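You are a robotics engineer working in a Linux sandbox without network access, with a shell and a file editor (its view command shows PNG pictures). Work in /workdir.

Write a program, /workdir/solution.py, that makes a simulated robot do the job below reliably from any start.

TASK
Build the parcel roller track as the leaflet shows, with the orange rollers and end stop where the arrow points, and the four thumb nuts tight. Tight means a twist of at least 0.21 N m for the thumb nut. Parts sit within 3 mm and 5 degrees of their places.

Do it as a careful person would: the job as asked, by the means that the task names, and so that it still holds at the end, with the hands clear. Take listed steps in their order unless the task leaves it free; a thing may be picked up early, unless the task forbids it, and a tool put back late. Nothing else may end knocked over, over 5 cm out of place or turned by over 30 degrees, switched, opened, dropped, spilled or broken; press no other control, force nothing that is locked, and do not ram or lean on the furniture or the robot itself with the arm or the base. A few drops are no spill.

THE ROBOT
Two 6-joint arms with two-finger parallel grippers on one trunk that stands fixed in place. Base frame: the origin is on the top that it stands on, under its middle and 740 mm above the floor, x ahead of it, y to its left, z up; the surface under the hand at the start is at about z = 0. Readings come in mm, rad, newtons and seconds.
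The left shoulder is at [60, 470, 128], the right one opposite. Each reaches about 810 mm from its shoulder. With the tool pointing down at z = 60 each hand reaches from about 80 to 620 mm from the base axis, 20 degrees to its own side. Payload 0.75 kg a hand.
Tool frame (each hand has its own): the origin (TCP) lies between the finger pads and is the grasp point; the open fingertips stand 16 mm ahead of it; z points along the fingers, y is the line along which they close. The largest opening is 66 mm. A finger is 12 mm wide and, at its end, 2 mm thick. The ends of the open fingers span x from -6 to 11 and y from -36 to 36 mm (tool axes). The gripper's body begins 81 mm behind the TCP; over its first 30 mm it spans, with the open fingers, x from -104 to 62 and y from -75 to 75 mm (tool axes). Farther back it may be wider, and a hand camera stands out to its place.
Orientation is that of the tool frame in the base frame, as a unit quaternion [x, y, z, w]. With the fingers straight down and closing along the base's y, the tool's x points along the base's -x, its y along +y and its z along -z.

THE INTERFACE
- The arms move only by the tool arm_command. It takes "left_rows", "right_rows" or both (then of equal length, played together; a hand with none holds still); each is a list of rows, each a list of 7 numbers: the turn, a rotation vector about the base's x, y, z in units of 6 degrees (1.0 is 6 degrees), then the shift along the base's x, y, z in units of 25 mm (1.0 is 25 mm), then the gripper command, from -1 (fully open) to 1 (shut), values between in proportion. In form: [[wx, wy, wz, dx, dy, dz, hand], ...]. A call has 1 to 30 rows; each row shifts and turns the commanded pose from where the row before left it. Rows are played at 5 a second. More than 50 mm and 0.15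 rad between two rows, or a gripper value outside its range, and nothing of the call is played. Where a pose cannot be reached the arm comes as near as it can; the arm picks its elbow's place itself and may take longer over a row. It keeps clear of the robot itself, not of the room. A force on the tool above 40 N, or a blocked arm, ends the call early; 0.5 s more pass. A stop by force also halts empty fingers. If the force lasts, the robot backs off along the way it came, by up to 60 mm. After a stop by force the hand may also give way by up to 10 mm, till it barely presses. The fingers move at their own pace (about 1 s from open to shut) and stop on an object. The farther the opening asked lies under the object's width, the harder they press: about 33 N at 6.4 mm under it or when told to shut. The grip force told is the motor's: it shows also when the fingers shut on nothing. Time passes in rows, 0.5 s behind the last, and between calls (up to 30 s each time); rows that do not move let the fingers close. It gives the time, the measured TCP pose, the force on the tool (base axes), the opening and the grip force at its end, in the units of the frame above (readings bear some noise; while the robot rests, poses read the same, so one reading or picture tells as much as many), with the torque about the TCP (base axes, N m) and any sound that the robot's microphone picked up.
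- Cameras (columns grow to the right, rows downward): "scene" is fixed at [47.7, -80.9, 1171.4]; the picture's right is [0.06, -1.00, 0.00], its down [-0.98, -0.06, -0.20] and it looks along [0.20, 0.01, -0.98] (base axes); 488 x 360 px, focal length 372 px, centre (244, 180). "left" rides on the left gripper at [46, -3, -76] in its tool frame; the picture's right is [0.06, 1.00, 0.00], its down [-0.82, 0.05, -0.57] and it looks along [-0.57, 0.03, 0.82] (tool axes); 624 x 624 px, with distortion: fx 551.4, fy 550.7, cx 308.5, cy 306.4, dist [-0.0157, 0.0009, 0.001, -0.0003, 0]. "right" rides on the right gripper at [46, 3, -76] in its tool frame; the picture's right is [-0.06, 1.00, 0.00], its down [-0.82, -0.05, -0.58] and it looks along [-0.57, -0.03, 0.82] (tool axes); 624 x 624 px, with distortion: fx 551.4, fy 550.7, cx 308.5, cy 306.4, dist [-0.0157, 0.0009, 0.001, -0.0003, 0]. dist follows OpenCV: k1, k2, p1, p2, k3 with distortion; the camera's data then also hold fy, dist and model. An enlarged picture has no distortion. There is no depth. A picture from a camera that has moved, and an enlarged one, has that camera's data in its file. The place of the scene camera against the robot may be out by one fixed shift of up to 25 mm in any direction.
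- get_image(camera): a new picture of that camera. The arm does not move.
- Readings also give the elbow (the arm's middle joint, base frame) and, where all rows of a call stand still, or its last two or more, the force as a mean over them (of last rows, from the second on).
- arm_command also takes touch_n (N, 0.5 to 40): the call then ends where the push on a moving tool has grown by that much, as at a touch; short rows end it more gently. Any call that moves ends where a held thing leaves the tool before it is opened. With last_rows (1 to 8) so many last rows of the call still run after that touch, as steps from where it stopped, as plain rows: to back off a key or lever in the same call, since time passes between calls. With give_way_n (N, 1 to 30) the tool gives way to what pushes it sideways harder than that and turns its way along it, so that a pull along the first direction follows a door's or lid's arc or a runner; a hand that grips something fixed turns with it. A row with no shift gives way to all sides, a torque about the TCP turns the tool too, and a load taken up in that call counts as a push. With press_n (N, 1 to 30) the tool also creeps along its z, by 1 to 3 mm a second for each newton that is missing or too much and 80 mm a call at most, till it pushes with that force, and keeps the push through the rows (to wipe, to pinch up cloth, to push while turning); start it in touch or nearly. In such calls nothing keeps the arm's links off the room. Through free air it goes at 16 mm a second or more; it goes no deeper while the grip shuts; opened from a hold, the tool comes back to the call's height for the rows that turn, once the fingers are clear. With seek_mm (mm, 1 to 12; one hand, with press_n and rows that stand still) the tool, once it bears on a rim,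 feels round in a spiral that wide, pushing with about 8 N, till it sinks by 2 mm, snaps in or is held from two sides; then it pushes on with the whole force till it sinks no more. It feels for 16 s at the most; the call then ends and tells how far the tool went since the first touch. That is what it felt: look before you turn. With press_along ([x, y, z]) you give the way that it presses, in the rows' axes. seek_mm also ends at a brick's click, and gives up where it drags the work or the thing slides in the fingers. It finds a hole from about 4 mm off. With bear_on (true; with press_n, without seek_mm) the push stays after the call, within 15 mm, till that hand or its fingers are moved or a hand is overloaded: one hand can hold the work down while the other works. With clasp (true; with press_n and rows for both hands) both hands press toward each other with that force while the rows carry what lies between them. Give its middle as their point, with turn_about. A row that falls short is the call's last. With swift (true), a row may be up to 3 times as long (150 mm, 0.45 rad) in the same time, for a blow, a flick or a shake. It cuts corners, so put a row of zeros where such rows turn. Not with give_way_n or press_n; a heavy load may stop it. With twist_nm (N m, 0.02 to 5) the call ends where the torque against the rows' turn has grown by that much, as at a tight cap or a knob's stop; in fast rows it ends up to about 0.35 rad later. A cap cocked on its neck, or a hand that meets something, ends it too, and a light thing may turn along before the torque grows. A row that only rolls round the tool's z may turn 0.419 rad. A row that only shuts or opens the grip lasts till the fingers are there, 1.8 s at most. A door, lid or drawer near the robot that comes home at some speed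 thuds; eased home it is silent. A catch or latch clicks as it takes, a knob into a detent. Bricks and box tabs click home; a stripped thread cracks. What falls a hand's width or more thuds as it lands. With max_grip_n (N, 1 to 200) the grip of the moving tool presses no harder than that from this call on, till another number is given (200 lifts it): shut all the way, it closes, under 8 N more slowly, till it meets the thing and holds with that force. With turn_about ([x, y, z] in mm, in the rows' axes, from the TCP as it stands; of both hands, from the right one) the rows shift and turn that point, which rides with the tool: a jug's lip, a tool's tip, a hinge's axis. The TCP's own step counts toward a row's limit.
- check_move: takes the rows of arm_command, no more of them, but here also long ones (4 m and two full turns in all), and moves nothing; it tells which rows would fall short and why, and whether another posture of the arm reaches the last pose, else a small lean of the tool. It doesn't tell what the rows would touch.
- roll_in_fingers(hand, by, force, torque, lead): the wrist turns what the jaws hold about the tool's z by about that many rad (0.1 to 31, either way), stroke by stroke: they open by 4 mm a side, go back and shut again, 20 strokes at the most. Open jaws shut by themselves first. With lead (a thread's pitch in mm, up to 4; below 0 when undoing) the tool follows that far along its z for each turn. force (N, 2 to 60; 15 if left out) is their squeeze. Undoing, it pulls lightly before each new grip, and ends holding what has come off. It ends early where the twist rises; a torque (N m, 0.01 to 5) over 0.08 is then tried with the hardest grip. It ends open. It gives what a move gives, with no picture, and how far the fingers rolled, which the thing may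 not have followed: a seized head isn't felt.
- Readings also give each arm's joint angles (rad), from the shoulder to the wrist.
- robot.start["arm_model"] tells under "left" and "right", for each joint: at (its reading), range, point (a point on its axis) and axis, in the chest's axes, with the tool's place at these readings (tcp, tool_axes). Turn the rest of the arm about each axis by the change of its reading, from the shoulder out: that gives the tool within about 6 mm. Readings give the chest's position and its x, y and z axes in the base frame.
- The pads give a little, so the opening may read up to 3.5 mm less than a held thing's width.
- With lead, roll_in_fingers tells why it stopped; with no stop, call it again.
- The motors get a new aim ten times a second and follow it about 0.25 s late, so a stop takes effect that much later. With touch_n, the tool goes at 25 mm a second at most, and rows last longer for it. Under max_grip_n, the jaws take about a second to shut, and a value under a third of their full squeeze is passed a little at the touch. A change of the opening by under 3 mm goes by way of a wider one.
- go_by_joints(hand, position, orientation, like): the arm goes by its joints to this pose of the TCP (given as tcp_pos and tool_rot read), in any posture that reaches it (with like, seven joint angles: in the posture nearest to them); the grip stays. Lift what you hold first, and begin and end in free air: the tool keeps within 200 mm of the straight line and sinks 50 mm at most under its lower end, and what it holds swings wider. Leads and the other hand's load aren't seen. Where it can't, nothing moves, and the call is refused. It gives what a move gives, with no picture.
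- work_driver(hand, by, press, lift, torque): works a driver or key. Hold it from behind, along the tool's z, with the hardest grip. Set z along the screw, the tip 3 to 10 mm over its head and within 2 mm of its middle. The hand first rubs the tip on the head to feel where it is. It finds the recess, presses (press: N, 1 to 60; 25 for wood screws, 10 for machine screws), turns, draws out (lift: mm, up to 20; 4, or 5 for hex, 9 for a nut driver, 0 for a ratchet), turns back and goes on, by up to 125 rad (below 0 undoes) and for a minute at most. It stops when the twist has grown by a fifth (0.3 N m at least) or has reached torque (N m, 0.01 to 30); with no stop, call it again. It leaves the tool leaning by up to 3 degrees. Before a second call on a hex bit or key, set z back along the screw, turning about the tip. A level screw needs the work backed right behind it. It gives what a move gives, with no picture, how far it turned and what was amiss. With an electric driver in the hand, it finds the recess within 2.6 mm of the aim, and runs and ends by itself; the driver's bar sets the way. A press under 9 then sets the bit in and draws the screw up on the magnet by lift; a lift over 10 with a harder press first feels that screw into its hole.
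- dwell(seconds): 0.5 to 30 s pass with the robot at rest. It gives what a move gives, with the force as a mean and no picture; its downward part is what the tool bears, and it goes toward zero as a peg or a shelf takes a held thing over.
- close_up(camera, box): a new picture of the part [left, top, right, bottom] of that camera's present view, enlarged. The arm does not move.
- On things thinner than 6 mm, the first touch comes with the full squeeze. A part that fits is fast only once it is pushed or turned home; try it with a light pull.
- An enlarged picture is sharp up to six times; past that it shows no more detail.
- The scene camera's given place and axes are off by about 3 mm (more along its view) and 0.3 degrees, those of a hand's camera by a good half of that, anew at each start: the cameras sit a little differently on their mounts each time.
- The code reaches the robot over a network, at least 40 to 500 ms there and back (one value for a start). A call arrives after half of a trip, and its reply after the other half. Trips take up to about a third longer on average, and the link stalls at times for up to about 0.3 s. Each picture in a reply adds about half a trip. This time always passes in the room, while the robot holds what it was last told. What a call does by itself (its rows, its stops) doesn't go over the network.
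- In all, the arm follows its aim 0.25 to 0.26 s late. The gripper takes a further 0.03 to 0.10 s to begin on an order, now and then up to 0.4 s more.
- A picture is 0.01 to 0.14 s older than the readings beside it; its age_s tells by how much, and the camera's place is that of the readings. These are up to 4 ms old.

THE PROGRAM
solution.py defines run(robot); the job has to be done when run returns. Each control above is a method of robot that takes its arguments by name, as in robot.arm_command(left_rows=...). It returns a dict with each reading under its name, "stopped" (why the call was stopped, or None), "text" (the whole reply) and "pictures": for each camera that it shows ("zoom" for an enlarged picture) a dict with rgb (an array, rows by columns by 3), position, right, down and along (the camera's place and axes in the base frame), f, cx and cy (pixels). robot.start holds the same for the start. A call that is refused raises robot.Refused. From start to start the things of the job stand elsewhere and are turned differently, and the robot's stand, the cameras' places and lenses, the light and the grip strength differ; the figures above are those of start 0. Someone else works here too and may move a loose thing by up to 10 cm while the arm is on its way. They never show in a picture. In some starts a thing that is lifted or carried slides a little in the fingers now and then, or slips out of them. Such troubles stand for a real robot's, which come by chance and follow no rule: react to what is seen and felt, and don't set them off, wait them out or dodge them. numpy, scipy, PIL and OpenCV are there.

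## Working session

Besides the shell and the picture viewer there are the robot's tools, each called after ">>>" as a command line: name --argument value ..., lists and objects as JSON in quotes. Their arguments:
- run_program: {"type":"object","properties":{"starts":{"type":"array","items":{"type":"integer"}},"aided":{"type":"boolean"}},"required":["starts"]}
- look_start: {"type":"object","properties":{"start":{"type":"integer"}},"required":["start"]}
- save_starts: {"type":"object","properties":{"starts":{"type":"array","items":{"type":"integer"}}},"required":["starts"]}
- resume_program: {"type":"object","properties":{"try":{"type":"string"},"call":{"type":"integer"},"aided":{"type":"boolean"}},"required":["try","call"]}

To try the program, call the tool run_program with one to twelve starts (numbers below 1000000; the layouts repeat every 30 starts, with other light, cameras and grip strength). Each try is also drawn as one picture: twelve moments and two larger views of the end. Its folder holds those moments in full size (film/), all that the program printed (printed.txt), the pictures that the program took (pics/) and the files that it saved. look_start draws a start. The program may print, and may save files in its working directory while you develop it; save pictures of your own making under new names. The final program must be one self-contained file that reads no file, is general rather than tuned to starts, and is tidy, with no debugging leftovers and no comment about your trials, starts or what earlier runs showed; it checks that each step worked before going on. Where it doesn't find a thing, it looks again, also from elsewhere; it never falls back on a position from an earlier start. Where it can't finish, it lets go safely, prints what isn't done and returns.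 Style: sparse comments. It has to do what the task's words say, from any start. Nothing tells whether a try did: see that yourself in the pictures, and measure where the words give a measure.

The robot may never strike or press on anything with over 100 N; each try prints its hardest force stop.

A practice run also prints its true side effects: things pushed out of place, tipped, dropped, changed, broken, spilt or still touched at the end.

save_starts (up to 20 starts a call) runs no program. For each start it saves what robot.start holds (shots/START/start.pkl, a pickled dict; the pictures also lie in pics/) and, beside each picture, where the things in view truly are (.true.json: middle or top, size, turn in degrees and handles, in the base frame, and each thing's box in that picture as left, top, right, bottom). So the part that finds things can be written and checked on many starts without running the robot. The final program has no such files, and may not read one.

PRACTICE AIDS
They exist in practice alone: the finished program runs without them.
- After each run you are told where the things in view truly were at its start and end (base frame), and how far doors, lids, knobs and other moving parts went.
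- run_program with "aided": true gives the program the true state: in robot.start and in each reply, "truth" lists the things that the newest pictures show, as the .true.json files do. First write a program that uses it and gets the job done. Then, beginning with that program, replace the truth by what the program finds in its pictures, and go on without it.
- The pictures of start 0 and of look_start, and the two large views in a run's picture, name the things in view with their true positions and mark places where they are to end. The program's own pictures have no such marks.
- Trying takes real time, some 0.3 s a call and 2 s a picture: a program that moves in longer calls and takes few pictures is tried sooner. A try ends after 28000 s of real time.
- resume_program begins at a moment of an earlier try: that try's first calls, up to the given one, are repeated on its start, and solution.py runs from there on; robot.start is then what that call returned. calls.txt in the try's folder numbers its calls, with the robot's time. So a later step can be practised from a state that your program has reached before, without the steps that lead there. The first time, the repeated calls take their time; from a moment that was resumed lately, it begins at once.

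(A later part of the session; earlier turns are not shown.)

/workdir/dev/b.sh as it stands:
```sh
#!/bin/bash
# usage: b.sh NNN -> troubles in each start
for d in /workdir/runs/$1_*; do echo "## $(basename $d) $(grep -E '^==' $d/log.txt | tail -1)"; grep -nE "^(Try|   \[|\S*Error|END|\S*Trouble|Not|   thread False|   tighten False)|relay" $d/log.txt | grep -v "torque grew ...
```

```bash
cd /workdir && dev/b.sh 030 | cut -c1-200 | head -220
```

```text
## 030_start10 == bar call 496 t 748 lost []
350:   [431] arm_command stopped=stopped in row 10 (left hand): the held thing left the tool | 
351:Trying again: the left arm stopped in row 10 (left hand): the held thing left the tool; the commanded pose is now the measured one
361:Trying again: no arm can bring a guide bar to its place
366:Trying again: no arm can bring a guide bar to its place
371:Trying again: no arm can bring a guide bar to its place
376:Trying again: no arm can bring a guide bar to its place
381:Trying again: no arm can bring a guide bar to its place
386:Trying again: no arm can bring a guide bar to its place
391:Trying again: no arm can bring a guide bar to its place
396:Trying again: no arm can bring a guide bar to its place
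401:Trying again: no arm can bring a guide bar to its place
408:Not done: guide bar, end stop, thumb nut, thumb nut, thumb nut, thumb nut, spacer, spacer
409:END call 508 t 785.2 cpu 169 MB 229
## 030_start11 == nut call 1027 t 1593 lost []
656:   thread False z 83.0 [-0.5 -0.4 -2.6]
668:   thread False z 82.1 [ 0.4 -0.4 -3.8]
778:   tighten False twist 0.25 room 5.6 h 68.6
812:   thread False z 82.9 [ 0.1 -0.8 -3.7]
824:   thread False z 84.6 [ 0.   0.8 -2.3]
867:END call 1160 t 1811.4 cpu 235 MB 245
## 030_start12 == nut call 993 t 1576 lost []
588:  pick spacer right at [ 497. -131.] cost 6.8 tilt 10 -> ('relay', array([125.,  40.]))
802:  pick nut left at [421.  16.] cost 8.5 tilt 10 -> ('relay', array([140., -65.]))
878:END call 1104 t 1784.4 cpu 147 MB 244
## 030_start13 == nut call 960 t 1474 lost []
624:   thread False z 83.6 [-0.3  0.9 -2.2]
670:  pick nut left at [427.  34.] cost 7.7 tilt 10 -> ('relay', array([140., -35.]))
676:Trying again: the thumb nut is not where it was
687:  pick nut left at [476.  11.] cost 9.0 tilt 20 -> ('relay', array([140., -35.]))
767:END call 1080 t 1688.8 cpu 143 MB 249
## 030_start14 == nut call 1077 t 1872 lost []
103:Trying again: the notched rail is not to be seen in the fingers
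350:Trying again: the guide bar has to be taken another way
393:Trying again: the guide bar has to be taken another way
545:   thread False z 84.7 [-0.3  0.5 -2.9]
553:   thread False z 85.0 [ 0.1  0.7 -3.1]
566:   thread False z 83.8 [-1.1 -2.  -0.9]
586:   thread False z 84.5 [-0.6 -1.3 -1.7]
602:   thread False z 79.7 [-0.1 -1.5 -2.4]
611:   thread False z 84.0 [-0.3 -0.8 -2.2]
748:   thread False z 84.9 [ 0.3 -0.3 -2.9]
757:   thread False z 84.7 [-0.7 -0.9 -3.5]
802:Trying again: no arm can bring a thumb nut to its place
805:Trying again: no arm can bring a thumb nut to its place
808:Trying again: no arm can bring a thumb nut to its place
811:Trying again: no arm can bring a thumb nut to its place
814:Trying again: no arm can bring a thumb nut to its place
817:Trying again: no arm can bring a thumb nut to its place
820:Trying again: no arm can bring a thumb nut to its place
823:Trying again: no arm can bring a thumb nut to its place
826:Trying again: no arm can bring a thumb nut to its place
829:Trying again: no arm can bring a thumb nut to its place
832:Trying again: no arm can bring a thumb nut to its place
835:Trying again: no arm can bring a thumb nut to its place
838:Trying again: no arm can bring a thumb nut to its place
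841:Trying again: no arm can bring a thumb nut to its place
846:Not done: thumb nut
847:END call 1086 t 1916.9 cpu 512 MB 222
## 030_start15 == nut call 991 t 1656 lost []
73:   [51] arm_command stopped=stopped in row 6 (right hand): the held thing left the tool | 
74:Trying again: the right arm stopped in row 6 (right hand): the held thing left the tool; the commanded pose is now the measured one
90:Trying again: the notched rail is not to be seen in the fingers
560:   thread False z 88.0 [ 0.9  0.  -3.3]
576:   thread False z 89.0 [-1.1  0.1 -2.6]
590:   thread False z 92.2 [-1.3 -2.  -3. ]
659:   thread False z 85.3 [ 0.4  0.2 -3.9]
806:END call 1094 t 1847.3 cpu 180 MB 240
## 030_start16 == stop call 547 t 823 lost []
142:Trying again: the steel roller is not where it was
439:Trying again: no arm can bring a end stop to its place
442:Trying again: no arm can bring a end stop to its place
445:Trying again: no arm can bring a end stop to its place
448:Trying again: no arm can bring a end stop to its place
451:Trying again: no arm can bring a end stop to its place
454:Trying again: no arm can bring a end stop to its place
457:Trying again: no arm can bring a end stop to its place
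460:Trying again: no arm can bring a end stop to its place
465:Not done: end stop, thumb nut, thumb nut, thumb nut, thumb nut, spacer, spacer
466:END call 557 t 853.1 cpu 166 MB 222
## 030_start17 == nut call 1051 t 1880 lost []
265:Trying again: the brake roller is not where it was
398:  pick stop left at [497.  38.] cost 11.2 tilt 20 -> ('relay', array([ 110., -155.]))
404:Trying again: the end stop is not where it was
520:   thread False z 83.0 [-0.1  0.1 -2.5]
583:   thread False z 83.6 [-0.4  0.  -3.4]
592:   thread False z 84.6 [-0.1 -0.4 -3.1]
677:   thread False z 83.4 [ 0.  -0.3 -1.6]
691:   thread False z 86.1 [-0.7 -1.8 -1.6]
699:   thread False z 87.3 [-1.6 -1.2 -1.3]
711:   thread False z 88.2 [-1.  -2.6 -0.9]
719:   thread False z 87.1 [-1.3 -2.6 -1.3]
737:   thread False z 87.8 [-2.1 -1.7 -1.4]
744:   thread False z 86.8 [-1.2 -2.8 -1.7]
746:Trying again: the thumb nut does not go in
756:   thread False z 86.4 [-1.4 -1.3 -1.5]
769:   thread False z 85.8 [-0.9 -0.7 -1.9]
779:   thread False z 83.0 [-1.7 -1.  -1.7]
787:   thread False z 86.4 [-1.1 -2.2 -1.3]
794:   thread False z 87.3 [-2.3 -2.1 -3.3]
805:   thread False z 86.7 [-1.2 -1.9 -1.9]
813:   thread False z 86.6 [-1.8 -1.7 -2. ]
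815:Trying again: the thumb nut does not go in
820:Trying again: the right arm cannot reach
821:Trying again: the right arm cannot reach
822:Trying again: the right arm cannot reach
823:Trying again: the right arm cannot reach
824:Trying again: the right arm cannot reach
825:Trying again: the right arm cannot reach
826:Trying again: the right arm cannot reach
827:Trying again: the right arm cannot reach
828:Trying again: the right arm cannot reach
829:Trying again: the right arm cannot reach
830:Trying again: the right arm cannot reach
831:Trying again: the right arm cannot reach
836:Not done: thumb nut, thumb nut
837:END call 1065 t 1914.0 cpu 380 MB 226
## 030_start18 == rail call 854 t 1453 lost ['rail']
95:Trying again: the notched rail is not to be seen in the fingers
141:Trying again: a notched rail is not to be found
175:Trying again: a notched rail is not to be found
209:Trying again: a notched rail is not to be found
243:Trying again: a notched rail is not to be found
278:Trying again: a notched rail is not to be found
311:Trying again: a notched rail is not to be found
344:Trying again: a notched rail is not to be found
379:Trying again: a notched rail is not to be found
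414:Trying again: a notched rail is not to be found
451:Not done: notched rail, guide bar, guide bar, end stop, brake roller, brake roller, steel roller, steel roller, steel roller, steel roller, steel 
452:END call 943 t 1618.2 cpu 256 MB 223
## 030_start19 == bar call 408 t 729 lost []
59:Trying again: the notched rail is not to be seen in the fingers
393:Trying again: the right arm cannot reach
394:Trying again: the right arm cannot reach
395:Trying again: the right arm cannot reach
396:Trying again: the right arm cannot reach
397:Trying again: the right arm cannot reach
398:Trying again: the right arm cannot reach
399:Trying again: the right arm cannot reach
400:Trying again: the right arm cannot reach
401:Trying again: the right arm cannot reach
402:Trying again: the right arm cannot reach
405:   [470] arm_command stopped=stopped in row 18 (right hand): the force on the tool changed by as much as was asked | 
411:Not done: notched rail, guide bar, guide bar, end stop, thumb nut, thumb nut, thumb nut, thumb nut, spacer, spacer
412:END call 480 t 930.0 cpu 177 MB 219
## 030_start20 == stop call 544 t 766 lost ['spacer']
419:  pick stop left at [480.  62.] cost 10.8 tilt 20 -> ('relay', array([110.,  55.]))
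430:Trying again: the end stop is not to be seen in the fingers
437:  pick stop left at [483.  65.] cost 10.9 tilt 20 -> ('relay', array([110.,  55.]))
456:Trying again: no free way for the right arm
459:Trying again: no free way for the right arm
462:Trying again: no free way for the right arm
465:Trying again: no free way for the right arm
468:Trying again: no free way for the right arm
471:Trying again: no free way for the right arm
474:Trying again: no free way for the right arm
479:Not done: end stop, thumb nut, thumb nut, thumb nut, thumb nut, spacer, spacer
480:END call 551 t 784.9 cpu 99 MB 242
## 030_start9 == nut call 993 t 1610 lost ['nut']
366:Trying again: the guide bar does not go down
725:   thread False z 83.1 [ 0.6 -0.4 -2.4]
761:   tighten False twist 0.11 room 5.6 h 68.7
777:  pick nut left at [589. 257.] cost 9.6 tilt 20 -> ('relay', array([125.,  70.]))
783:Trying again: the thumb nut is not where it was
817:   thread False z 83.3 [ 0.2 -2.  -2.6]
859:END call 1121 t 1830.6 cpu 150 MB 238
```

```bash
cd /workdir && cat src/g_plan.py src/h_rig.py
```

```text
# ---------------------------------------------------------------- planning

class Trouble(Exception):
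    pass


# For each kind: its width between the fingers, the height of the fingertips on it, and the offsets to try along it.
GRIPS = {'rail': (18, 6, (0, 18, -18)), 'bar': (16, 4, (0, 18, -18)), 'stop': (26, 5, (0,)), 'steel': (20, -8, (0,)),
         'orange': (20, -8, (0,)), 'spacer': (19, 2.5, (0,)), 'nut': (27, 3, (0,))}
PICK_GAP, PLACE_GAP, LIFT, HOVER = 12., 6., 65., 22.


def entry_height(kind):
    """How high a part is when it first meets the studs or the rails."""
    return 49. if kind in ROLLERS else STUD_TOP


def grasps(kind):
    """Tool poses in the part's frame, with their costs."""
    _, tips, offsets = GRIPS[kind]
    pad = DOWN @ shift(0 if kind == 'nut' else -2, 0, -12)
    return [(shift(x, 0, tips + 4 + 6 * abs(np.sin(p * DEG))) @ turn('y', p * DEG) @ pad, (p / 15) ** 2 + abs(x) / 6)
            for x in offsets for p in (0, 10, -10, 20, -20, 30, -30, 40, -40)]


def symmetries(kind):
    """Turns that leave a part the same, with their costs."""
    yaws = np.arange(0, 360, {'spacer': 15, 'nut': 30}.get(kind, 180)) * DEG
    rolls = (0, 10, -10, 17, -17, 25, -25) if kind in ROLLERS else (0,)
    return np.array([turn('z', y) @ turn('x', r * DEG) for y in yaws for r in rolls]), np.tile(np.square(rolls) / 150, len(yaws))


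class Space:
    """What an arm has to keep clear of."""

    def __init__(self, world, arm, ignore=None, alone=False):
        self.arm, self.other = arm, None
        bodies = [(p.shape, world.where(p)) for p in world.parts if p.found and p is not ignore and p.holder is not arm]
        bodies += world.fixtures() + [(FOOT, pose(a.shoulder * [1, 1, 0])) for a in world.arms.values()]
        bodies += [(LEAFLET, T) for T in world.leaflets]
        boxes = [(T[:3, :3] @ M.T, apply(T, box.mean(0)), abs(M @ (box[1] - box[0])) / 2, r)
                 for shape, T in bodies for box, (M, r) in zip(shape.boxes, shape.rounding)]
        self.R, self.centre, self.half, self.radius = map(np.array, zip(*boxes))
        self.extent = (abs(self.R) @ self.half[..., None])[..., 0]
        if not alone:
            other = world.other(arm)
            rolls = np.arange(0, 6, .5) if other.held and other.held.kind == 'nut' else [0]
            centres, radii = other.balls(other.a + np.outer(rolls, np.eye(6)[5]))
            tips = apply(other.tool(), [[0, y, z] for y in (-30, 30) for z in (-5, -50)])
            self.other = np.vstack([*centres, tips]), np.r_[np.tile(radii, len(rolls)), 25, 25, 38, 38]

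    def distance(self, X, horizon):
        """From each point to the nearest thing, up to the horizon."""
        flat_X = X.reshape(-1, 3)
        least = np.full(len(flat_X), float(horizon))
        lo, hi = self.centre - self.extent - horizon, self.centre + self.extent + horizon
        for i in np.flatnonzero(((lo < flat_X.max(0)) & (hi > flat_X.min(0))).all(1)):
            q = abs((flat_X - self.centre[i]) @ self.R[i]) - self.half[i]
            across = np.hypot(*np.maximum(q[:, :2] + self.radius[i], 0).T) - self.radius[i]
            least = np.minimum(least, np.hypot(np.maximum(across, 0), np.maximum(q[:, 2], 0)))
        if self.other:
            for centre, r in zip(*self.other):
                least = np.minimum(least, norm(flat_X - centre) - r - 10)
        return least.reshape(X.shape[:-1])

    def clearance(self, A, width, held=None, horizon=30):
        """For a stack of postures: the room round the fingers and what they hold, and round the rest of the arm."""
        X = FINGER_POINTS + [0, width / 2, 0]
        X = np.vstack([X, X * [1, -1, 1]] + ([apply(held.T, held.shape.skin)] if held else []))
        centres, radii = self.arm.balls(A)
        arm = np.minimum(self.distance(centres, horizon + radii.max()), centres[..., 2] - 30) - radii
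        return self.distance(apply(self.arm.tool(A), X), horizon).min(-1), arm.min(-1)

    def site_costs(self, poses, width, rise, sweep=False):
        """The cost of each tool pose as a place to work at, coming from rise above it."""
        A = self.arm.solve(np.stack([shift(z=z) @ poses for z in (0, .3 * rise, .6 * rise, rise)], 1))
        if sweep:
            A = np.concatenate([A] + [A[:, :1] + [0, 0, 0, 0, 0, r] for r in .4 * np.arange(1, 9)], 1)
        room, cost = self.arm.room(A).min(1), np.full(len(poses), np.inf)
        k = np.flatnonzero(room > 0)
        if len(k):
            fingers, rest = (c.min(1) for c in self.clearance(A[k], width))
            tight = 4 / (fingers + .3) + 15 / np.maximum(rest, 1) + .25 / (room[k] + .1) + .1 * (A[k, 0, 5] + 3.5 * sweep) ** 2
            cost[k] = np.where((fingers > .7) & (rest > 8), tight, np.inf)
        return cost

    def route(self, goal):
        """Postures that lead the arm to the goal through free air."""
        arm = self.arm

        def room(A):
            return np.minimum(*self.clearance(A, arm.width, arm.held))

        def free(a, b):
            """Near its two ends, the way may be as narrow as they are."""
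            A = np.linspace(a, b, int(abs(b - a) @ [25, 25, 18, 8, 10, 8]) + 2)
            X = arm.tool(A)[:, :3, 3]
            margin = np.minimum(narrow + .15 * norm((X[:, None] - ends) * [1, 1, 0]), 19).min(1)
            return (room(A) >= margin).all() and X[:, 2].min() > min(100, X[0, 2], X[-1, 2]) - 5

        def raised(a, z):
            T = arm.tool(a)
            b = arm.solve(shift(z=max(0, z - T[2, 3])) @ T)
            return np.clip(a + wrap(b - a), arm.limits[0] - .05, arm.limits[1] + .05)

        ends, narrow = arm.tool(np.array([arm.a, goal]))[:, :3, 3], np.clip(room(np.array([arm.a, goal])) - 3, -1, 19)
        if narrow.min() > 17 and free(arm.a, goal):
            return [goal]
        rng = np.random.default_rng(0)
        for detours in 0, 40:
            for z in 135, 170, 220, 280:
                a, b = raised(arm.a, z), raised(goal, z)
                if not (free(arm.a, a) and free(b, goal)):
                    continue
                if free(a, b):
                    return [a, b, goal]
                for k in range(detours):
                    via = a + (b - a) * rng.uniform(0, 1, 6) + rng.normal(0, .15 + k / 60, 6) * [1, .5, .5, 0, 0, 1]
                    via[3:5] = (a + b)[3] / 2, ((a + b)[[1, 2, 4]].sum() / 2) - via[1] - via[2]
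                    if arm.room(via) > 0 and free(a, via) and free(via, b):
                        return [a, via, b, goal]
        raise Trouble('no free way for the %s arm' % arm.name)

    def viewpoints(self, target, distances, margin):
        """Free postures in which the arm's camera looks at the target."""
        leans = [turn('y', p * DEG) @ turn('x', r * DEG) for p, r in ((0, 0), (-18, 0), (18, 0), (-10, 14), (-10, -14), (-32, 0))]
        poses = np.array([flat(*target, az * DEG) @ lean @ DOWN @ shift(.57 * d - 46, 0, 76 - .82 * d)
                          for d in distances for az in range(0, 360, 20) for lean in leans])
        A = self.arm.solve(poses)
        A = A[(self.arm.room(A) > .1) & (poses[:, 2, 3] > 100 + margin) & (abs(poses[:, 1, 3]) < 620) & (poses[:, 0, 3] > 60)]
        return A[np.minimum(*self.clearance(A, 66, horizon=margin + 1)) >= margin] if len(A) else A


class Move:
    """An arm takes a part by a grasp, after the turn spin, and brings it to the pose end."""

    def __init__(self, cost=np.inf, arm=None, part=None, grasp=None, spin=None, end=None, goal=None):
        self.cost, self.arm, self.part, self.grasp, self.spin, self.end, self.goal = cost, arm, part, grasp, spin, end, goal
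        self.failures = 0


def options(space, kind, T, width, rise, threaded=False):
    """For each grasp, the least cost of working at a part's pose T, and the turn that gives it."""
    G, (S, extra) = np.array([g for g, _ in grasps(kind)]), symmetries(kind)
    G = G[:1] if threaded else G
    cost = np.full((len(grasps(kind)), len(S)), np.inf)
    cost[:len(G)] = space.site_costs((T @ S @ G[:, None]).reshape(-1, 4, 4), width, rise, threaded).reshape(len(G), -1) + extra
    return cost.min(1), S[cost.argmin(1)]


def pick_options(world, arm, part, T=None):
    space = Space(world, arm, part, alone=True)
    return options(space, part.kind, world.where(part) if T is None else T, GRIPS[part.kind][0] + PICK_GAP, LIFT)


def place_options(world, arm, kind, goal):
    rise = entry_height(kind) + HOVER - goal[2, 3]
    return options(Space(world, arm, alone=True), kind, world.where(world.bed) @ goal, GRIPS[kind][0] + PLACE_GAP, rise, kind == 'nut')


def combine(arm, part, pick, place, end, goal=None):
    G, extra = zip(*grasps(part.kind))
    total = pick[0] + place[0] + extra
    k = total.argmin()
    return Move(total[k], arm, part, G[k], pick[1][k], end @ place[1][k], goal)


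def relay(world, part, picks, takers):
    """A move to a free spot on the table, where the part can be taken anew."""
    arms, best, tried = list(world.arms.values()), Move(), 0
    spots = np.array([flat(x, y, 10 * (part.kind in ROLLERS), yaw) for x in range(110, 540, 15) for y in range(-260, 320, 15)
                      for yaw in ([0] if part.kind in ROUND else [0, PI / 2])])
    reach = np.max([norm(spots[:, :2, 3] - a.shoulder[:2]) for a in arms], 0)
    spots, reach = spots[reach < 660], reach[reach < 660]
    room = Space(world, arms[0], part, alone=True).distance(apply(spots, part.shape.skin[::3]), 40).min(1)
    for k in np.argsort(np.maximum(reach, 545) - 2.5 * room):
        if room[k] < 12 or tried > 8 and best.arm or tried > 60:
            continue
        tried += 1
        there = {arm: pick_options(world, arm, part, spots[k]) for arm in arms}
        onward = min(combine(arm, part, there[arm], takers[arm], spots[k]).cost for arm in arms)
        for arm in arms:
            move = combine(arm, part, picks[arm], there[arm], spots[k])
            move.cost += onward + 60 / room[k]
            best = min(best, move, key=lambda m: m.cost)
    return best


def next_move(world, kind, goals):
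    """Shares the loose parts of a kind out among the goals, and gives the hardest of those moves."""
    arms = list(world.arms.values())
    parts = [p for p in world.of(kind) if p.goal is None and not p.lost]
    picks = [{arm: pick_options(world, arm, p) for arm in arms} for p in parts]
    places = [{arm: place_options(world, arm, kind, g) for arm in arms} for g in goals]
    moves = [[min((combine(arm, p, pick[arm], place[arm], g, g) for arm in arms), key=lambda m: m.cost)
              for g, place in zip(goals, places)] for p, pick in zip(parts, picks)]
    cost = np.minimum([[m.cost for m in row] for row in moves], 100)
    pairs = sorted(zip(*linear_sum_assignment(cost)), key=lambda ij: (cost[ij] == 100, -cost[ij]))
    for i, j in pairs:
        move = moves[i][j] if cost[i, j] < 100 else relay(world, parts[i], picks[i], places[j])
        if move.cost < np.inf:
            return move
    raise Trouble('no arm can bring a %s to its place' % NAMES[kind])


# ---------------------------------------------------------------- moving and looking

def pace(amount):
    """Shares of a way that takes this many rows at full speed, with a gentle start and end."""
    n = 1
    while np.minimum(np.minimum(np.arange(n) + 1, n - np.arange(n)) / 2.5, 1).sum() < amount:
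        n += 1
    speed = np.minimum(np.minimum(np.arange(n) + 1, n - np.arange(n)), 2.5)
    return speed.cumsum() / speed.sum()


def rows_needed(poses, speed):
    steps = np.array([log6(inv(a) @ b) for a, b in zip(poses, poses[1:])])
    return len(steps) * max(norm(steps[:, :3]).max() / speed, norm(steps[:, 3:]).max() / .115)


class Rig:
    def __init__(self, robot):
        self.robot, self.world = robot, World(robot.start)
        self.arms = list(self.world.arms.values())
        self.lenses = {name: View(name, picture) for name, picture in robot.start['pictures'].items()}

    def call(self, control, **arguments):
        try:
            return getattr(self.robot, control)(**arguments)
        except self.robot.Refused as refusal:
            raise Trouble('%s was refused: %s' % (control, refusal))

    def send(self, arm, rows, **options):
        for i in range(0, len(rows), 30):
            reply = self.call('arm_command', **{arm.name + '_rows': [[*map(float, r), arm.squeeze] for r in rows[i:i + 30]]}, **options)
            for each in self.arms:
                each.read(reply)
            if reply['stopped'] or 'press_n' in options:
                arm.drive.resume()
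            if reply['stopped'] and options:
                break
            if reply['stopped']:
                raise Trouble('the %s arm %s' % (arm.name, reply['stopped']))
        return reply

    def play(self, arm, path, touching=False):
        """Leads the arm through postures, allowing for its joints' friction and sag."""
        drive, start = arm.drive, arm.a
        rows, sliding = [], np.zeros(6)
        for last, a in zip([start, *path], path):
            sliding = np.clip(sliding + (a - last) / .001, -1, 1)
            T = drive.aim(a, sliding)
            rows.append(np.r_[log6(T @ inv(drive.command))[3:] / (6 * DEG), (T - drive.command)[:3, 3] / 25])
            drive.command = T
        self.send(arm, rows)
        if not touching:
            drive.learn(start, path[-1], sliding)

    def swing(self, arm, goal):
        t = pace(rows_needed(arm.frames(np.linspace(arm.a, goal, 16))[-1], 38))
        self.play(arm, arm.a + t[:, None] * (goal - arm.a))

    def travel(self, arm, goal):
        try:
            route = Space(self.world, arm).route(goal)
        except Trouble:
            self.make_way(self.world.other(arm))
            route = Space(self.world, arm).route(goal)
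        for a in route:
            if abs(a - arm.a).max() > .02:
                self.swing(arm, a)

    def make_way(self, arm):
        for a in Space(self.world, arm).route(arm.aside(.15, 250, 240)):
            self.swing(arm, a)

    def glide(self, arm, T, speed=12., touching=False):
        """Takes the tool straight to the true pose T."""
        now = arm.tool()
        self.trace(arm, between(now, T, pace(rows_needed([now, T], speed))), touching)

    def stir(self, arm, T, radius):
        """Takes the tool slowly to T, in spirals round its way."""
        t = np.linspace(0, 1, 61)[1:]
        aside = radius * np.sin(2 * PI * t)[:, None] * np.c_[np.cos(42 * t), np.sin(42 * t)]
        self.trace(arm, np.array([shift(*d) for d in aside]) @ between(arm.tool(), T, t), True)

    def trace(self, arm, poses, touching):
        path = arm.a + wrap(arm.solve(poses) - arm.a)
        if arm.room(path).min() < min(-.05, arm.room(arm.a)):
            raise Trouble('the %s arm cannot reach' % arm.name)
        self.play(arm, path, touching)

    def miss(self, arm, T, points):
        """How far points of the tool are from where T has them; height counts for less."""
        return norm((apply(arm.tool(), points) - apply(T, points)) * [1, 1, .35]).max()

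    def settle(self, arm, T, points, tolerance, tries=8):
        for _ in range(tries):
            self.glide(arm, T)
            if self.miss(arm, T, points) < tolerance:
                break

    def roll(self, arm, by, step=.4, **options):
        """Turns the hand about its own axis; tells whether a rising twist stopped it."""
        n, drive = int(abs(by) / step) + 1, arm.drive
        drive.command = drive.command @ turn('z', by)
        reply = self.send(arm, [np.r_[drive.command[:3, 2] * by / n / (6 * DEG), 0, 0, 0]] * n, **options)
        return 'torque' in (reply['stopped'] or '')

    def rise(self, arm, height):
        self.glide(arm, shift(z=height) @ arm.tool(), 15)

    def grip(self, arm, width):
        arm.squeeze = float(np.clip(1 - width / 33, -1, 1))
        self.send(arm, np.zeros((1, 6)))

    def picture(self, camera, box=None):
        if box is None:
            return self.call('get_image', camera=camera)['pictures'][camera]
        return self.call('close_up', camera=camera, box=[int(v) for v in box])['pictures']['zoom']

    def shoot(self, camera, box=None):
        return View(camera, self.picture(camera, box))

    def eye(self, arm, a=None):
        return arm.tool(a) @ arm.mount @ exp6(arm.x[MOUNT])

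    def frame_round(self, arm, X):
        """The box of the arm's camera that holds these points, or None if that is about all of it."""
        lens = self.lenses[arm.name]
        u = lens.pixels(apply(inv(self.eye(arm)), X))
        side = max(np.ptp(u, axis=0).max(), lens.size[0] / 4)
        corner = np.clip((u.min(0) + u.max(0) - side) / 2, 0, lens.size - side)
        return np.r_[corner, corner + side] if side < .8 * lens.size.min() else None

    def overview(self):
        """The scene camera's view of the table, enlarged piece by piece."""
        lens = self.lenses['scene']
        u = np.clip(lens.pixels(apply(inv(lens.given), [[x, y, 0] for x in (50, 650) for y in (-500, 620)])), 0, lens.size)
        size = -(-lens.size // 3)
        lo, hi = u.min(0), u.max(0)
        xs, ys = (np.linspace(lo[i], hi[i] - size[i], int((hi[i] - lo[i]) / (size[i] - 3)) + 1).astype(int) for i in (0, 1))
        tiles = [self.picture('scene', (x, y, x + size[0], y + size[1])) for x in xs for y in ys]
        return self.world.accept(stitch(self.picture('scene'), tiles))

    def look(self, arm):
        return self.world.accept(self.shoot(arm.name))

    def look_together(self, arm, points):
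        """Pictures from the other arm's camera and from the arm's own."""
        watcher, before = self.world.other(arm), arm.a
        second, own = self.shoot(watcher.name, self.frame_round(watcher, points)), self.look(arm)
        arm.a = (before + arm.a) / 2
        self.world.accept(second)
        arm.a = own.postures[arm.name]
        return second, own

    def post_watcher(self, arm, part):
        """Brings the other arm's camera to where it sees the held part across the holding arm's line of sight."""
        world, watcher = self.world, self.world.other(arm)
        X = apply(world.where(part), part.shape.skin[::len(part.shape.skin) // 25 + 1])
        target, space = X.mean(0), Space(world, watcher)
        A = space.viewpoints(target, (320, 420, 520) if part.shape.size > 100 else (280, 360, 460), 45)
        if min(space.clearance(watcher.a, watcher.width)) > 25 and unit(target - self.eye(watcher)[:3, 3]) @ self.eye(watcher)[:3, 2] > .96:
            A = np.vstack([A, watcher.a])
        if not len(A):
            return
        eyes = self.eye(watcher, A)[:, :3, 3]
        cost = 3 * (unit(target - eyes) @ unit(target - self.eye(arm)[:3, 3])) ** 2 + norm(target - eyes) / 300
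        cost += .25 * abs(A - watcher.a).max(1) + .6 * (A != watcher.a).any(1)
        bodies = [(part.shape, world.where(part))] + arm.bodies()
        best = np.argsort(cost)[:60]
        hidden = np.array([(cast(eyes[k], unit(X - eyes[k]), bodies)[2] > 0).mean() for k in best])
        for k in best[np.argsort(cost[best] + 4 * hidden)][:4]:
            try:
                route = space.route(A[k])
            except Trouble:
                continue
            for a in route:
                if abs(a - watcher.a).max() > .02:
                    self.swing(watcher, a)
            return
```

```bash
cd /workdir && sed -n 336,362p runs/030_start10/log.txt | cut -c1-260; echo ------; sed -n 60,100p runs/030_start15/log.txt | cut -c1-260; echo -----; sed -n 80,100p runs/030_start18/log.txt | cut -c1-260
```

```text
      g408 z63.3 e[-0.09  1.81  0.98] r[ 0.44 -0.13  0.03] f[-1.  3.  2.]
      g409 z62.7 e[-0.09  1.86  1.1 ] r[ 0.55 -0.12  0.03] f[1. 5. 1.]
      g411 z118.2 e[ 0.22 -0.8   0.02] r[ 0.27  0.08 -0.01] f[ 1.  1. -2.]
   v413 r sh0.70 bed(179.9 -1.8 -84.22) bar 113:1.00 off[ 0.06  0.77  0.02 -0.01  0.   -0.  ] low:
== bar call 413 t 577 lost []
  pick bar left at [557. 302.] cost 3.9 tilt 10 -> [ 0. 60. 41.]
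      g416 z78.2 e[ 1.34  0.07 -0.34] r[-0.03  0.09 -0.01] f[-0.  0.  2.]
   v417 l sh0.82 bed(179.9 -1.8 -84.22) bar 139:1.00 low:
      g419 z41.2 e[-0.61  0.58 -0.01] r[ 0.02 -0.01  0.2 ] f[-0. -0.  2.]
   v420 l sh0.84 bed(179.9 -1.8 -84.22) bar 162:1.00 low:
      g421 z27.2 e[0.4  0.31 1.13] r[ 0.03  0.03 -0.04] f[0. 0. 2.]
      g422 z21.2 e[ 0.34 -0.21  0.03] r[ 0.03  0.05 -0.15] f[-1.  0.  2.]
      g424 z84.8 e[-1.02 -0.73 -1.84] r[-0.03  0.44 -0.27] f[ 0. -1. -3.]
   v425 l sh0.82 bed(179.9 -1.8 -84.22) bar 150:0.99 slid[-0.13  0.38  1.34 -0.03 -0.03  0.12] sd[1.21 0.93 0.66 0.35 0.22 0.12] low:
   [431] arm_command stopped=stopped in row 10 (left hand): the held thing left the tool | 
Trying again: the left arm stopped in row 10 (left hand): the held thing left the tool; the commanded pose is now the measured one
== bar call 433 t 611 lost ['bar']
   v436 l sh0.79 bed(179.9 -1.8 -84.22)  low:
   acquire bar True [419. 366.  -0.]
   v439 l sh0.26 bed(179.9 -1.8 -84.21) bar 190:0.25 low:bar0.25
   acquire bar False [423. 364.   0.]
   v442 l sh0.82 bed(179.9 -1.8 -84.21) bar 136:1.00 low:
   v445 l sh0.25 bed(179.9 -1.8 -84.21) bar 192:0.23 low:bar0.23
   acquire bar False [423. 363.   0.]
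   v448 l sh0.82 bed(179.9 -1.8 -84.21) bar 137:1.00 low:
Trying again: no arm can bring a guide bar to its place
== bar call 448 t 636 lost []
------
   acquire steel False [0. 0. 0.]
   acquire steel False [0. 0. 0.]
   acquire steel False [0. 0. 0.]
   acquire steel False [0. 0. 0.]
   acquire steel False [0. 0. 0.]
== rail call 41 t 102 lost ['steel']
  pick rail right at [ 317. -185.] cost 3.3 tilt 10 -> [  0. -60.  11.]
      g43 z80.2 e[ 0.43 -0.25  0.3 ] r[-0.21 -0.19 -0.2 ] f[ 1. -0.  1.]
   v44 r sh0.80 bed(247.2 81.3 -71.37) rail 234:0.77 low:
      g46 z55.2 e[-0.11 -0.25  0.03] r[-0.   -0.42 -0.35] f[0. 1. 2.]
   v47 r sh0.82 bed(247.2 81.3 -71.37) rail 288:0.84 low:
      g48 z29.2 e[-0.62  0.78  0.38] r[0.16 0.   0.06] f[ 1. -0.  1.]
      g49 z23.2 e[-0.32  0.42 -0.19] r[ 0.09 -0.02 -0.01] f[-0.  1.  2.]
   [51] arm_command stopped=stopped in row 6 (right hand): the held thing left the tool | 
Trying again: the right arm stopped in row 6 (right hand): the held thing left the tool; the commanded pose is now the measured one
      g54 z102.0 e[-0.73 -1.42 -3.  ] r[-0.6   0.26 -0.01] f[ 0.  0. -2.]
      g55 z113.0 e[-0.92 -0.35 -2.41] r[-0.12  0.29  0.11] f[ 0.  1. -2.]
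      g56 z124.6 e[-0.39 -1.   -3.13] r[-0.59  0.19  0.01] f[ 1.  0. -2.]
== rail call 56 t 132 lost ['rail', 'steel']
   v59 r sh0.89 bed(247.4 81.4 -71.35)  low:
   acquire rail True [ 317. -185.    0.]
   v62 r sh0.76 bed(247.4 81.4 -71.35) rail 268:0.82 low:
  pick rail right at [ 316. -185.] cost 3.3 tilt 10 -> [  0. -60.  11.]
      g64 z80.2 e[-0.16 -0.36 -1.25] r[-0.37 -0.23 -0.29] f[0. 0. 1.]
   v65 r sh0.83 bed(247.4 81.4 -71.36) rail 236:0.83 low:
      g67 z55.2 e[-0.25  0.05  0.11] r[-0.16 -0.05 -0.27] f[0. 0. 1.]
   v68 r sh0.79 bed(247.4 81.4 -71.36) rail 291:0.80 low:
      g69 z29.2 e[ 1.7  -0.38 -0.01] r[-0.1  -0.2   0.17] f[ 1. -1.  2.]
      g70 z23.2 e[-0.48  0.56 -0.56] r[-0.08  0.04  0.07] f[-0.  0.  2.]
      g72 z86.9 e[-0.53 -0.13 -0.94] r[ 0.13 -0.04  0.11] f[-0.  0. -2.]
Trying again: the notched rail is not to be seen in the fingers
      g76 z102.0 e[-0.02  0.62 -0.97] r[-0.12  0.2   0.14] f[-0.  0. -3.]
      g77 z115.0 e[-0.43 -0.06 -0.3 ] r[0.01 0.08 0.04] f[ 0. -0. -2.]
      g78 z128.7 e[ 0.05  0.68 -0.02] r[0.11 0.08 0.29] f[-0.  1. -2.]
== rail call 78 t 168 lost ['rail', 'steel']
   v81 r sh0.89 bed(247.4 81.4 -71.36)  low:
   acquire rail True [ 315. -181.    0.]
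   v84 r sh0.76 bed(247.5 81.4 -71.36) rail 268:0.81 low:
  pick rail right at [ 315. -181.] cost 3.3 tilt 10 -> [  0. -60.  11.]
      g86 z80.2 e[ 0.21  0.65 -0.25] r[0.02 0.06 0.1 ] f[-1.  1.  3.]
   v87 r sh0.86 bed(247.5 81.3 -71.36) rail 236:0.85 low:
-----
      g79 z37.5 e[ 0.09 -0.15  0.28] r[ 0.02 -0.07 -0.06] f[-0.  1. -0.]
      g80 z34.8 e[ 0.44 -0.12  1.52] r[ 0.02 -0.15 -0.06] f[-1. -1.  0.]
      g81 z34.2 e[ 0.32 -0.21  1.56] r[-0.   -0.14 -0.06] f[-0.  0.  1.]
      g82 z33.0 e[ 0.53 -0.1   1.14] r[ 0.03 -0.16 -0.05] f[-0. -1.  2.]
      g84 z118.3 e[0.58 0.5  5.94] r[ 0.49 -0.3  -0.06] f[-0. -1. -2.]
   v86 r sh0.73 bed(271.1 46.7 -91.65) rail 212:0.86 off[ 0.41  0.11 -0.12 -0.    0.02 -0.05] low:bar0.25
== rail call 86 t 160 lost []
  pick rail left at [383. 237.] cost 2.6 tilt 0 -> [ 0. 60. 11.]
      g90 z79.0 e[ 0.05  0.19 -1.62] r[ 0.13  0.25 -0.22] f[ 1. -1.  1.]
   v91 l sh0.59 bed(271.2 46.8 -91.66) rail 285:0.90 low:bar0.22
      g93 z54.0 e[ 0.39 -0.22  0.79] r[ 0.18  0.02 -0.05] f[ 0. -1.  2.]
   v94 l sh0.67 bed(271.2 46.8 -91.66) rail 329:0.86 low:bar0.28
      g95 z28.0 e[-0.2   0.04 -0.01] r[-0.04 -0.14  0.02] f[ 1. -1.  1.]
      g96 z22.0 e[-0.31 -0.2   0.23] r[-0.11 -0.05  0.09] f[-0. -0.  2.]
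      g98 z86.0 e[ 0.25 -0.08 -0.3 ] r[-0.07 -0.1   0.18] f[-0.  1. -2.]
Trying again: the notched rail is not to be seen in the fingers
      g102 z102.9 e[-0.12 -0.24 -0.2 ] r[-0.11 -0.14  0.04] f[-1.  0. -3.]
      g103 z116.7 e[0.16 0.01 0.33] r[0.05 0.04 0.3 ] f[ 0. -1. -4.]
      g104 z131.0 e[-0.08  0.02  0.36] r[-0.08 -0.1   0.11] f[ 1. -0. -3.]
== rail call 104 t 196 lost ['rail']
   v107 l sh0.47 bed(271.1 46.8 -91.65)  low:bar0.15
```

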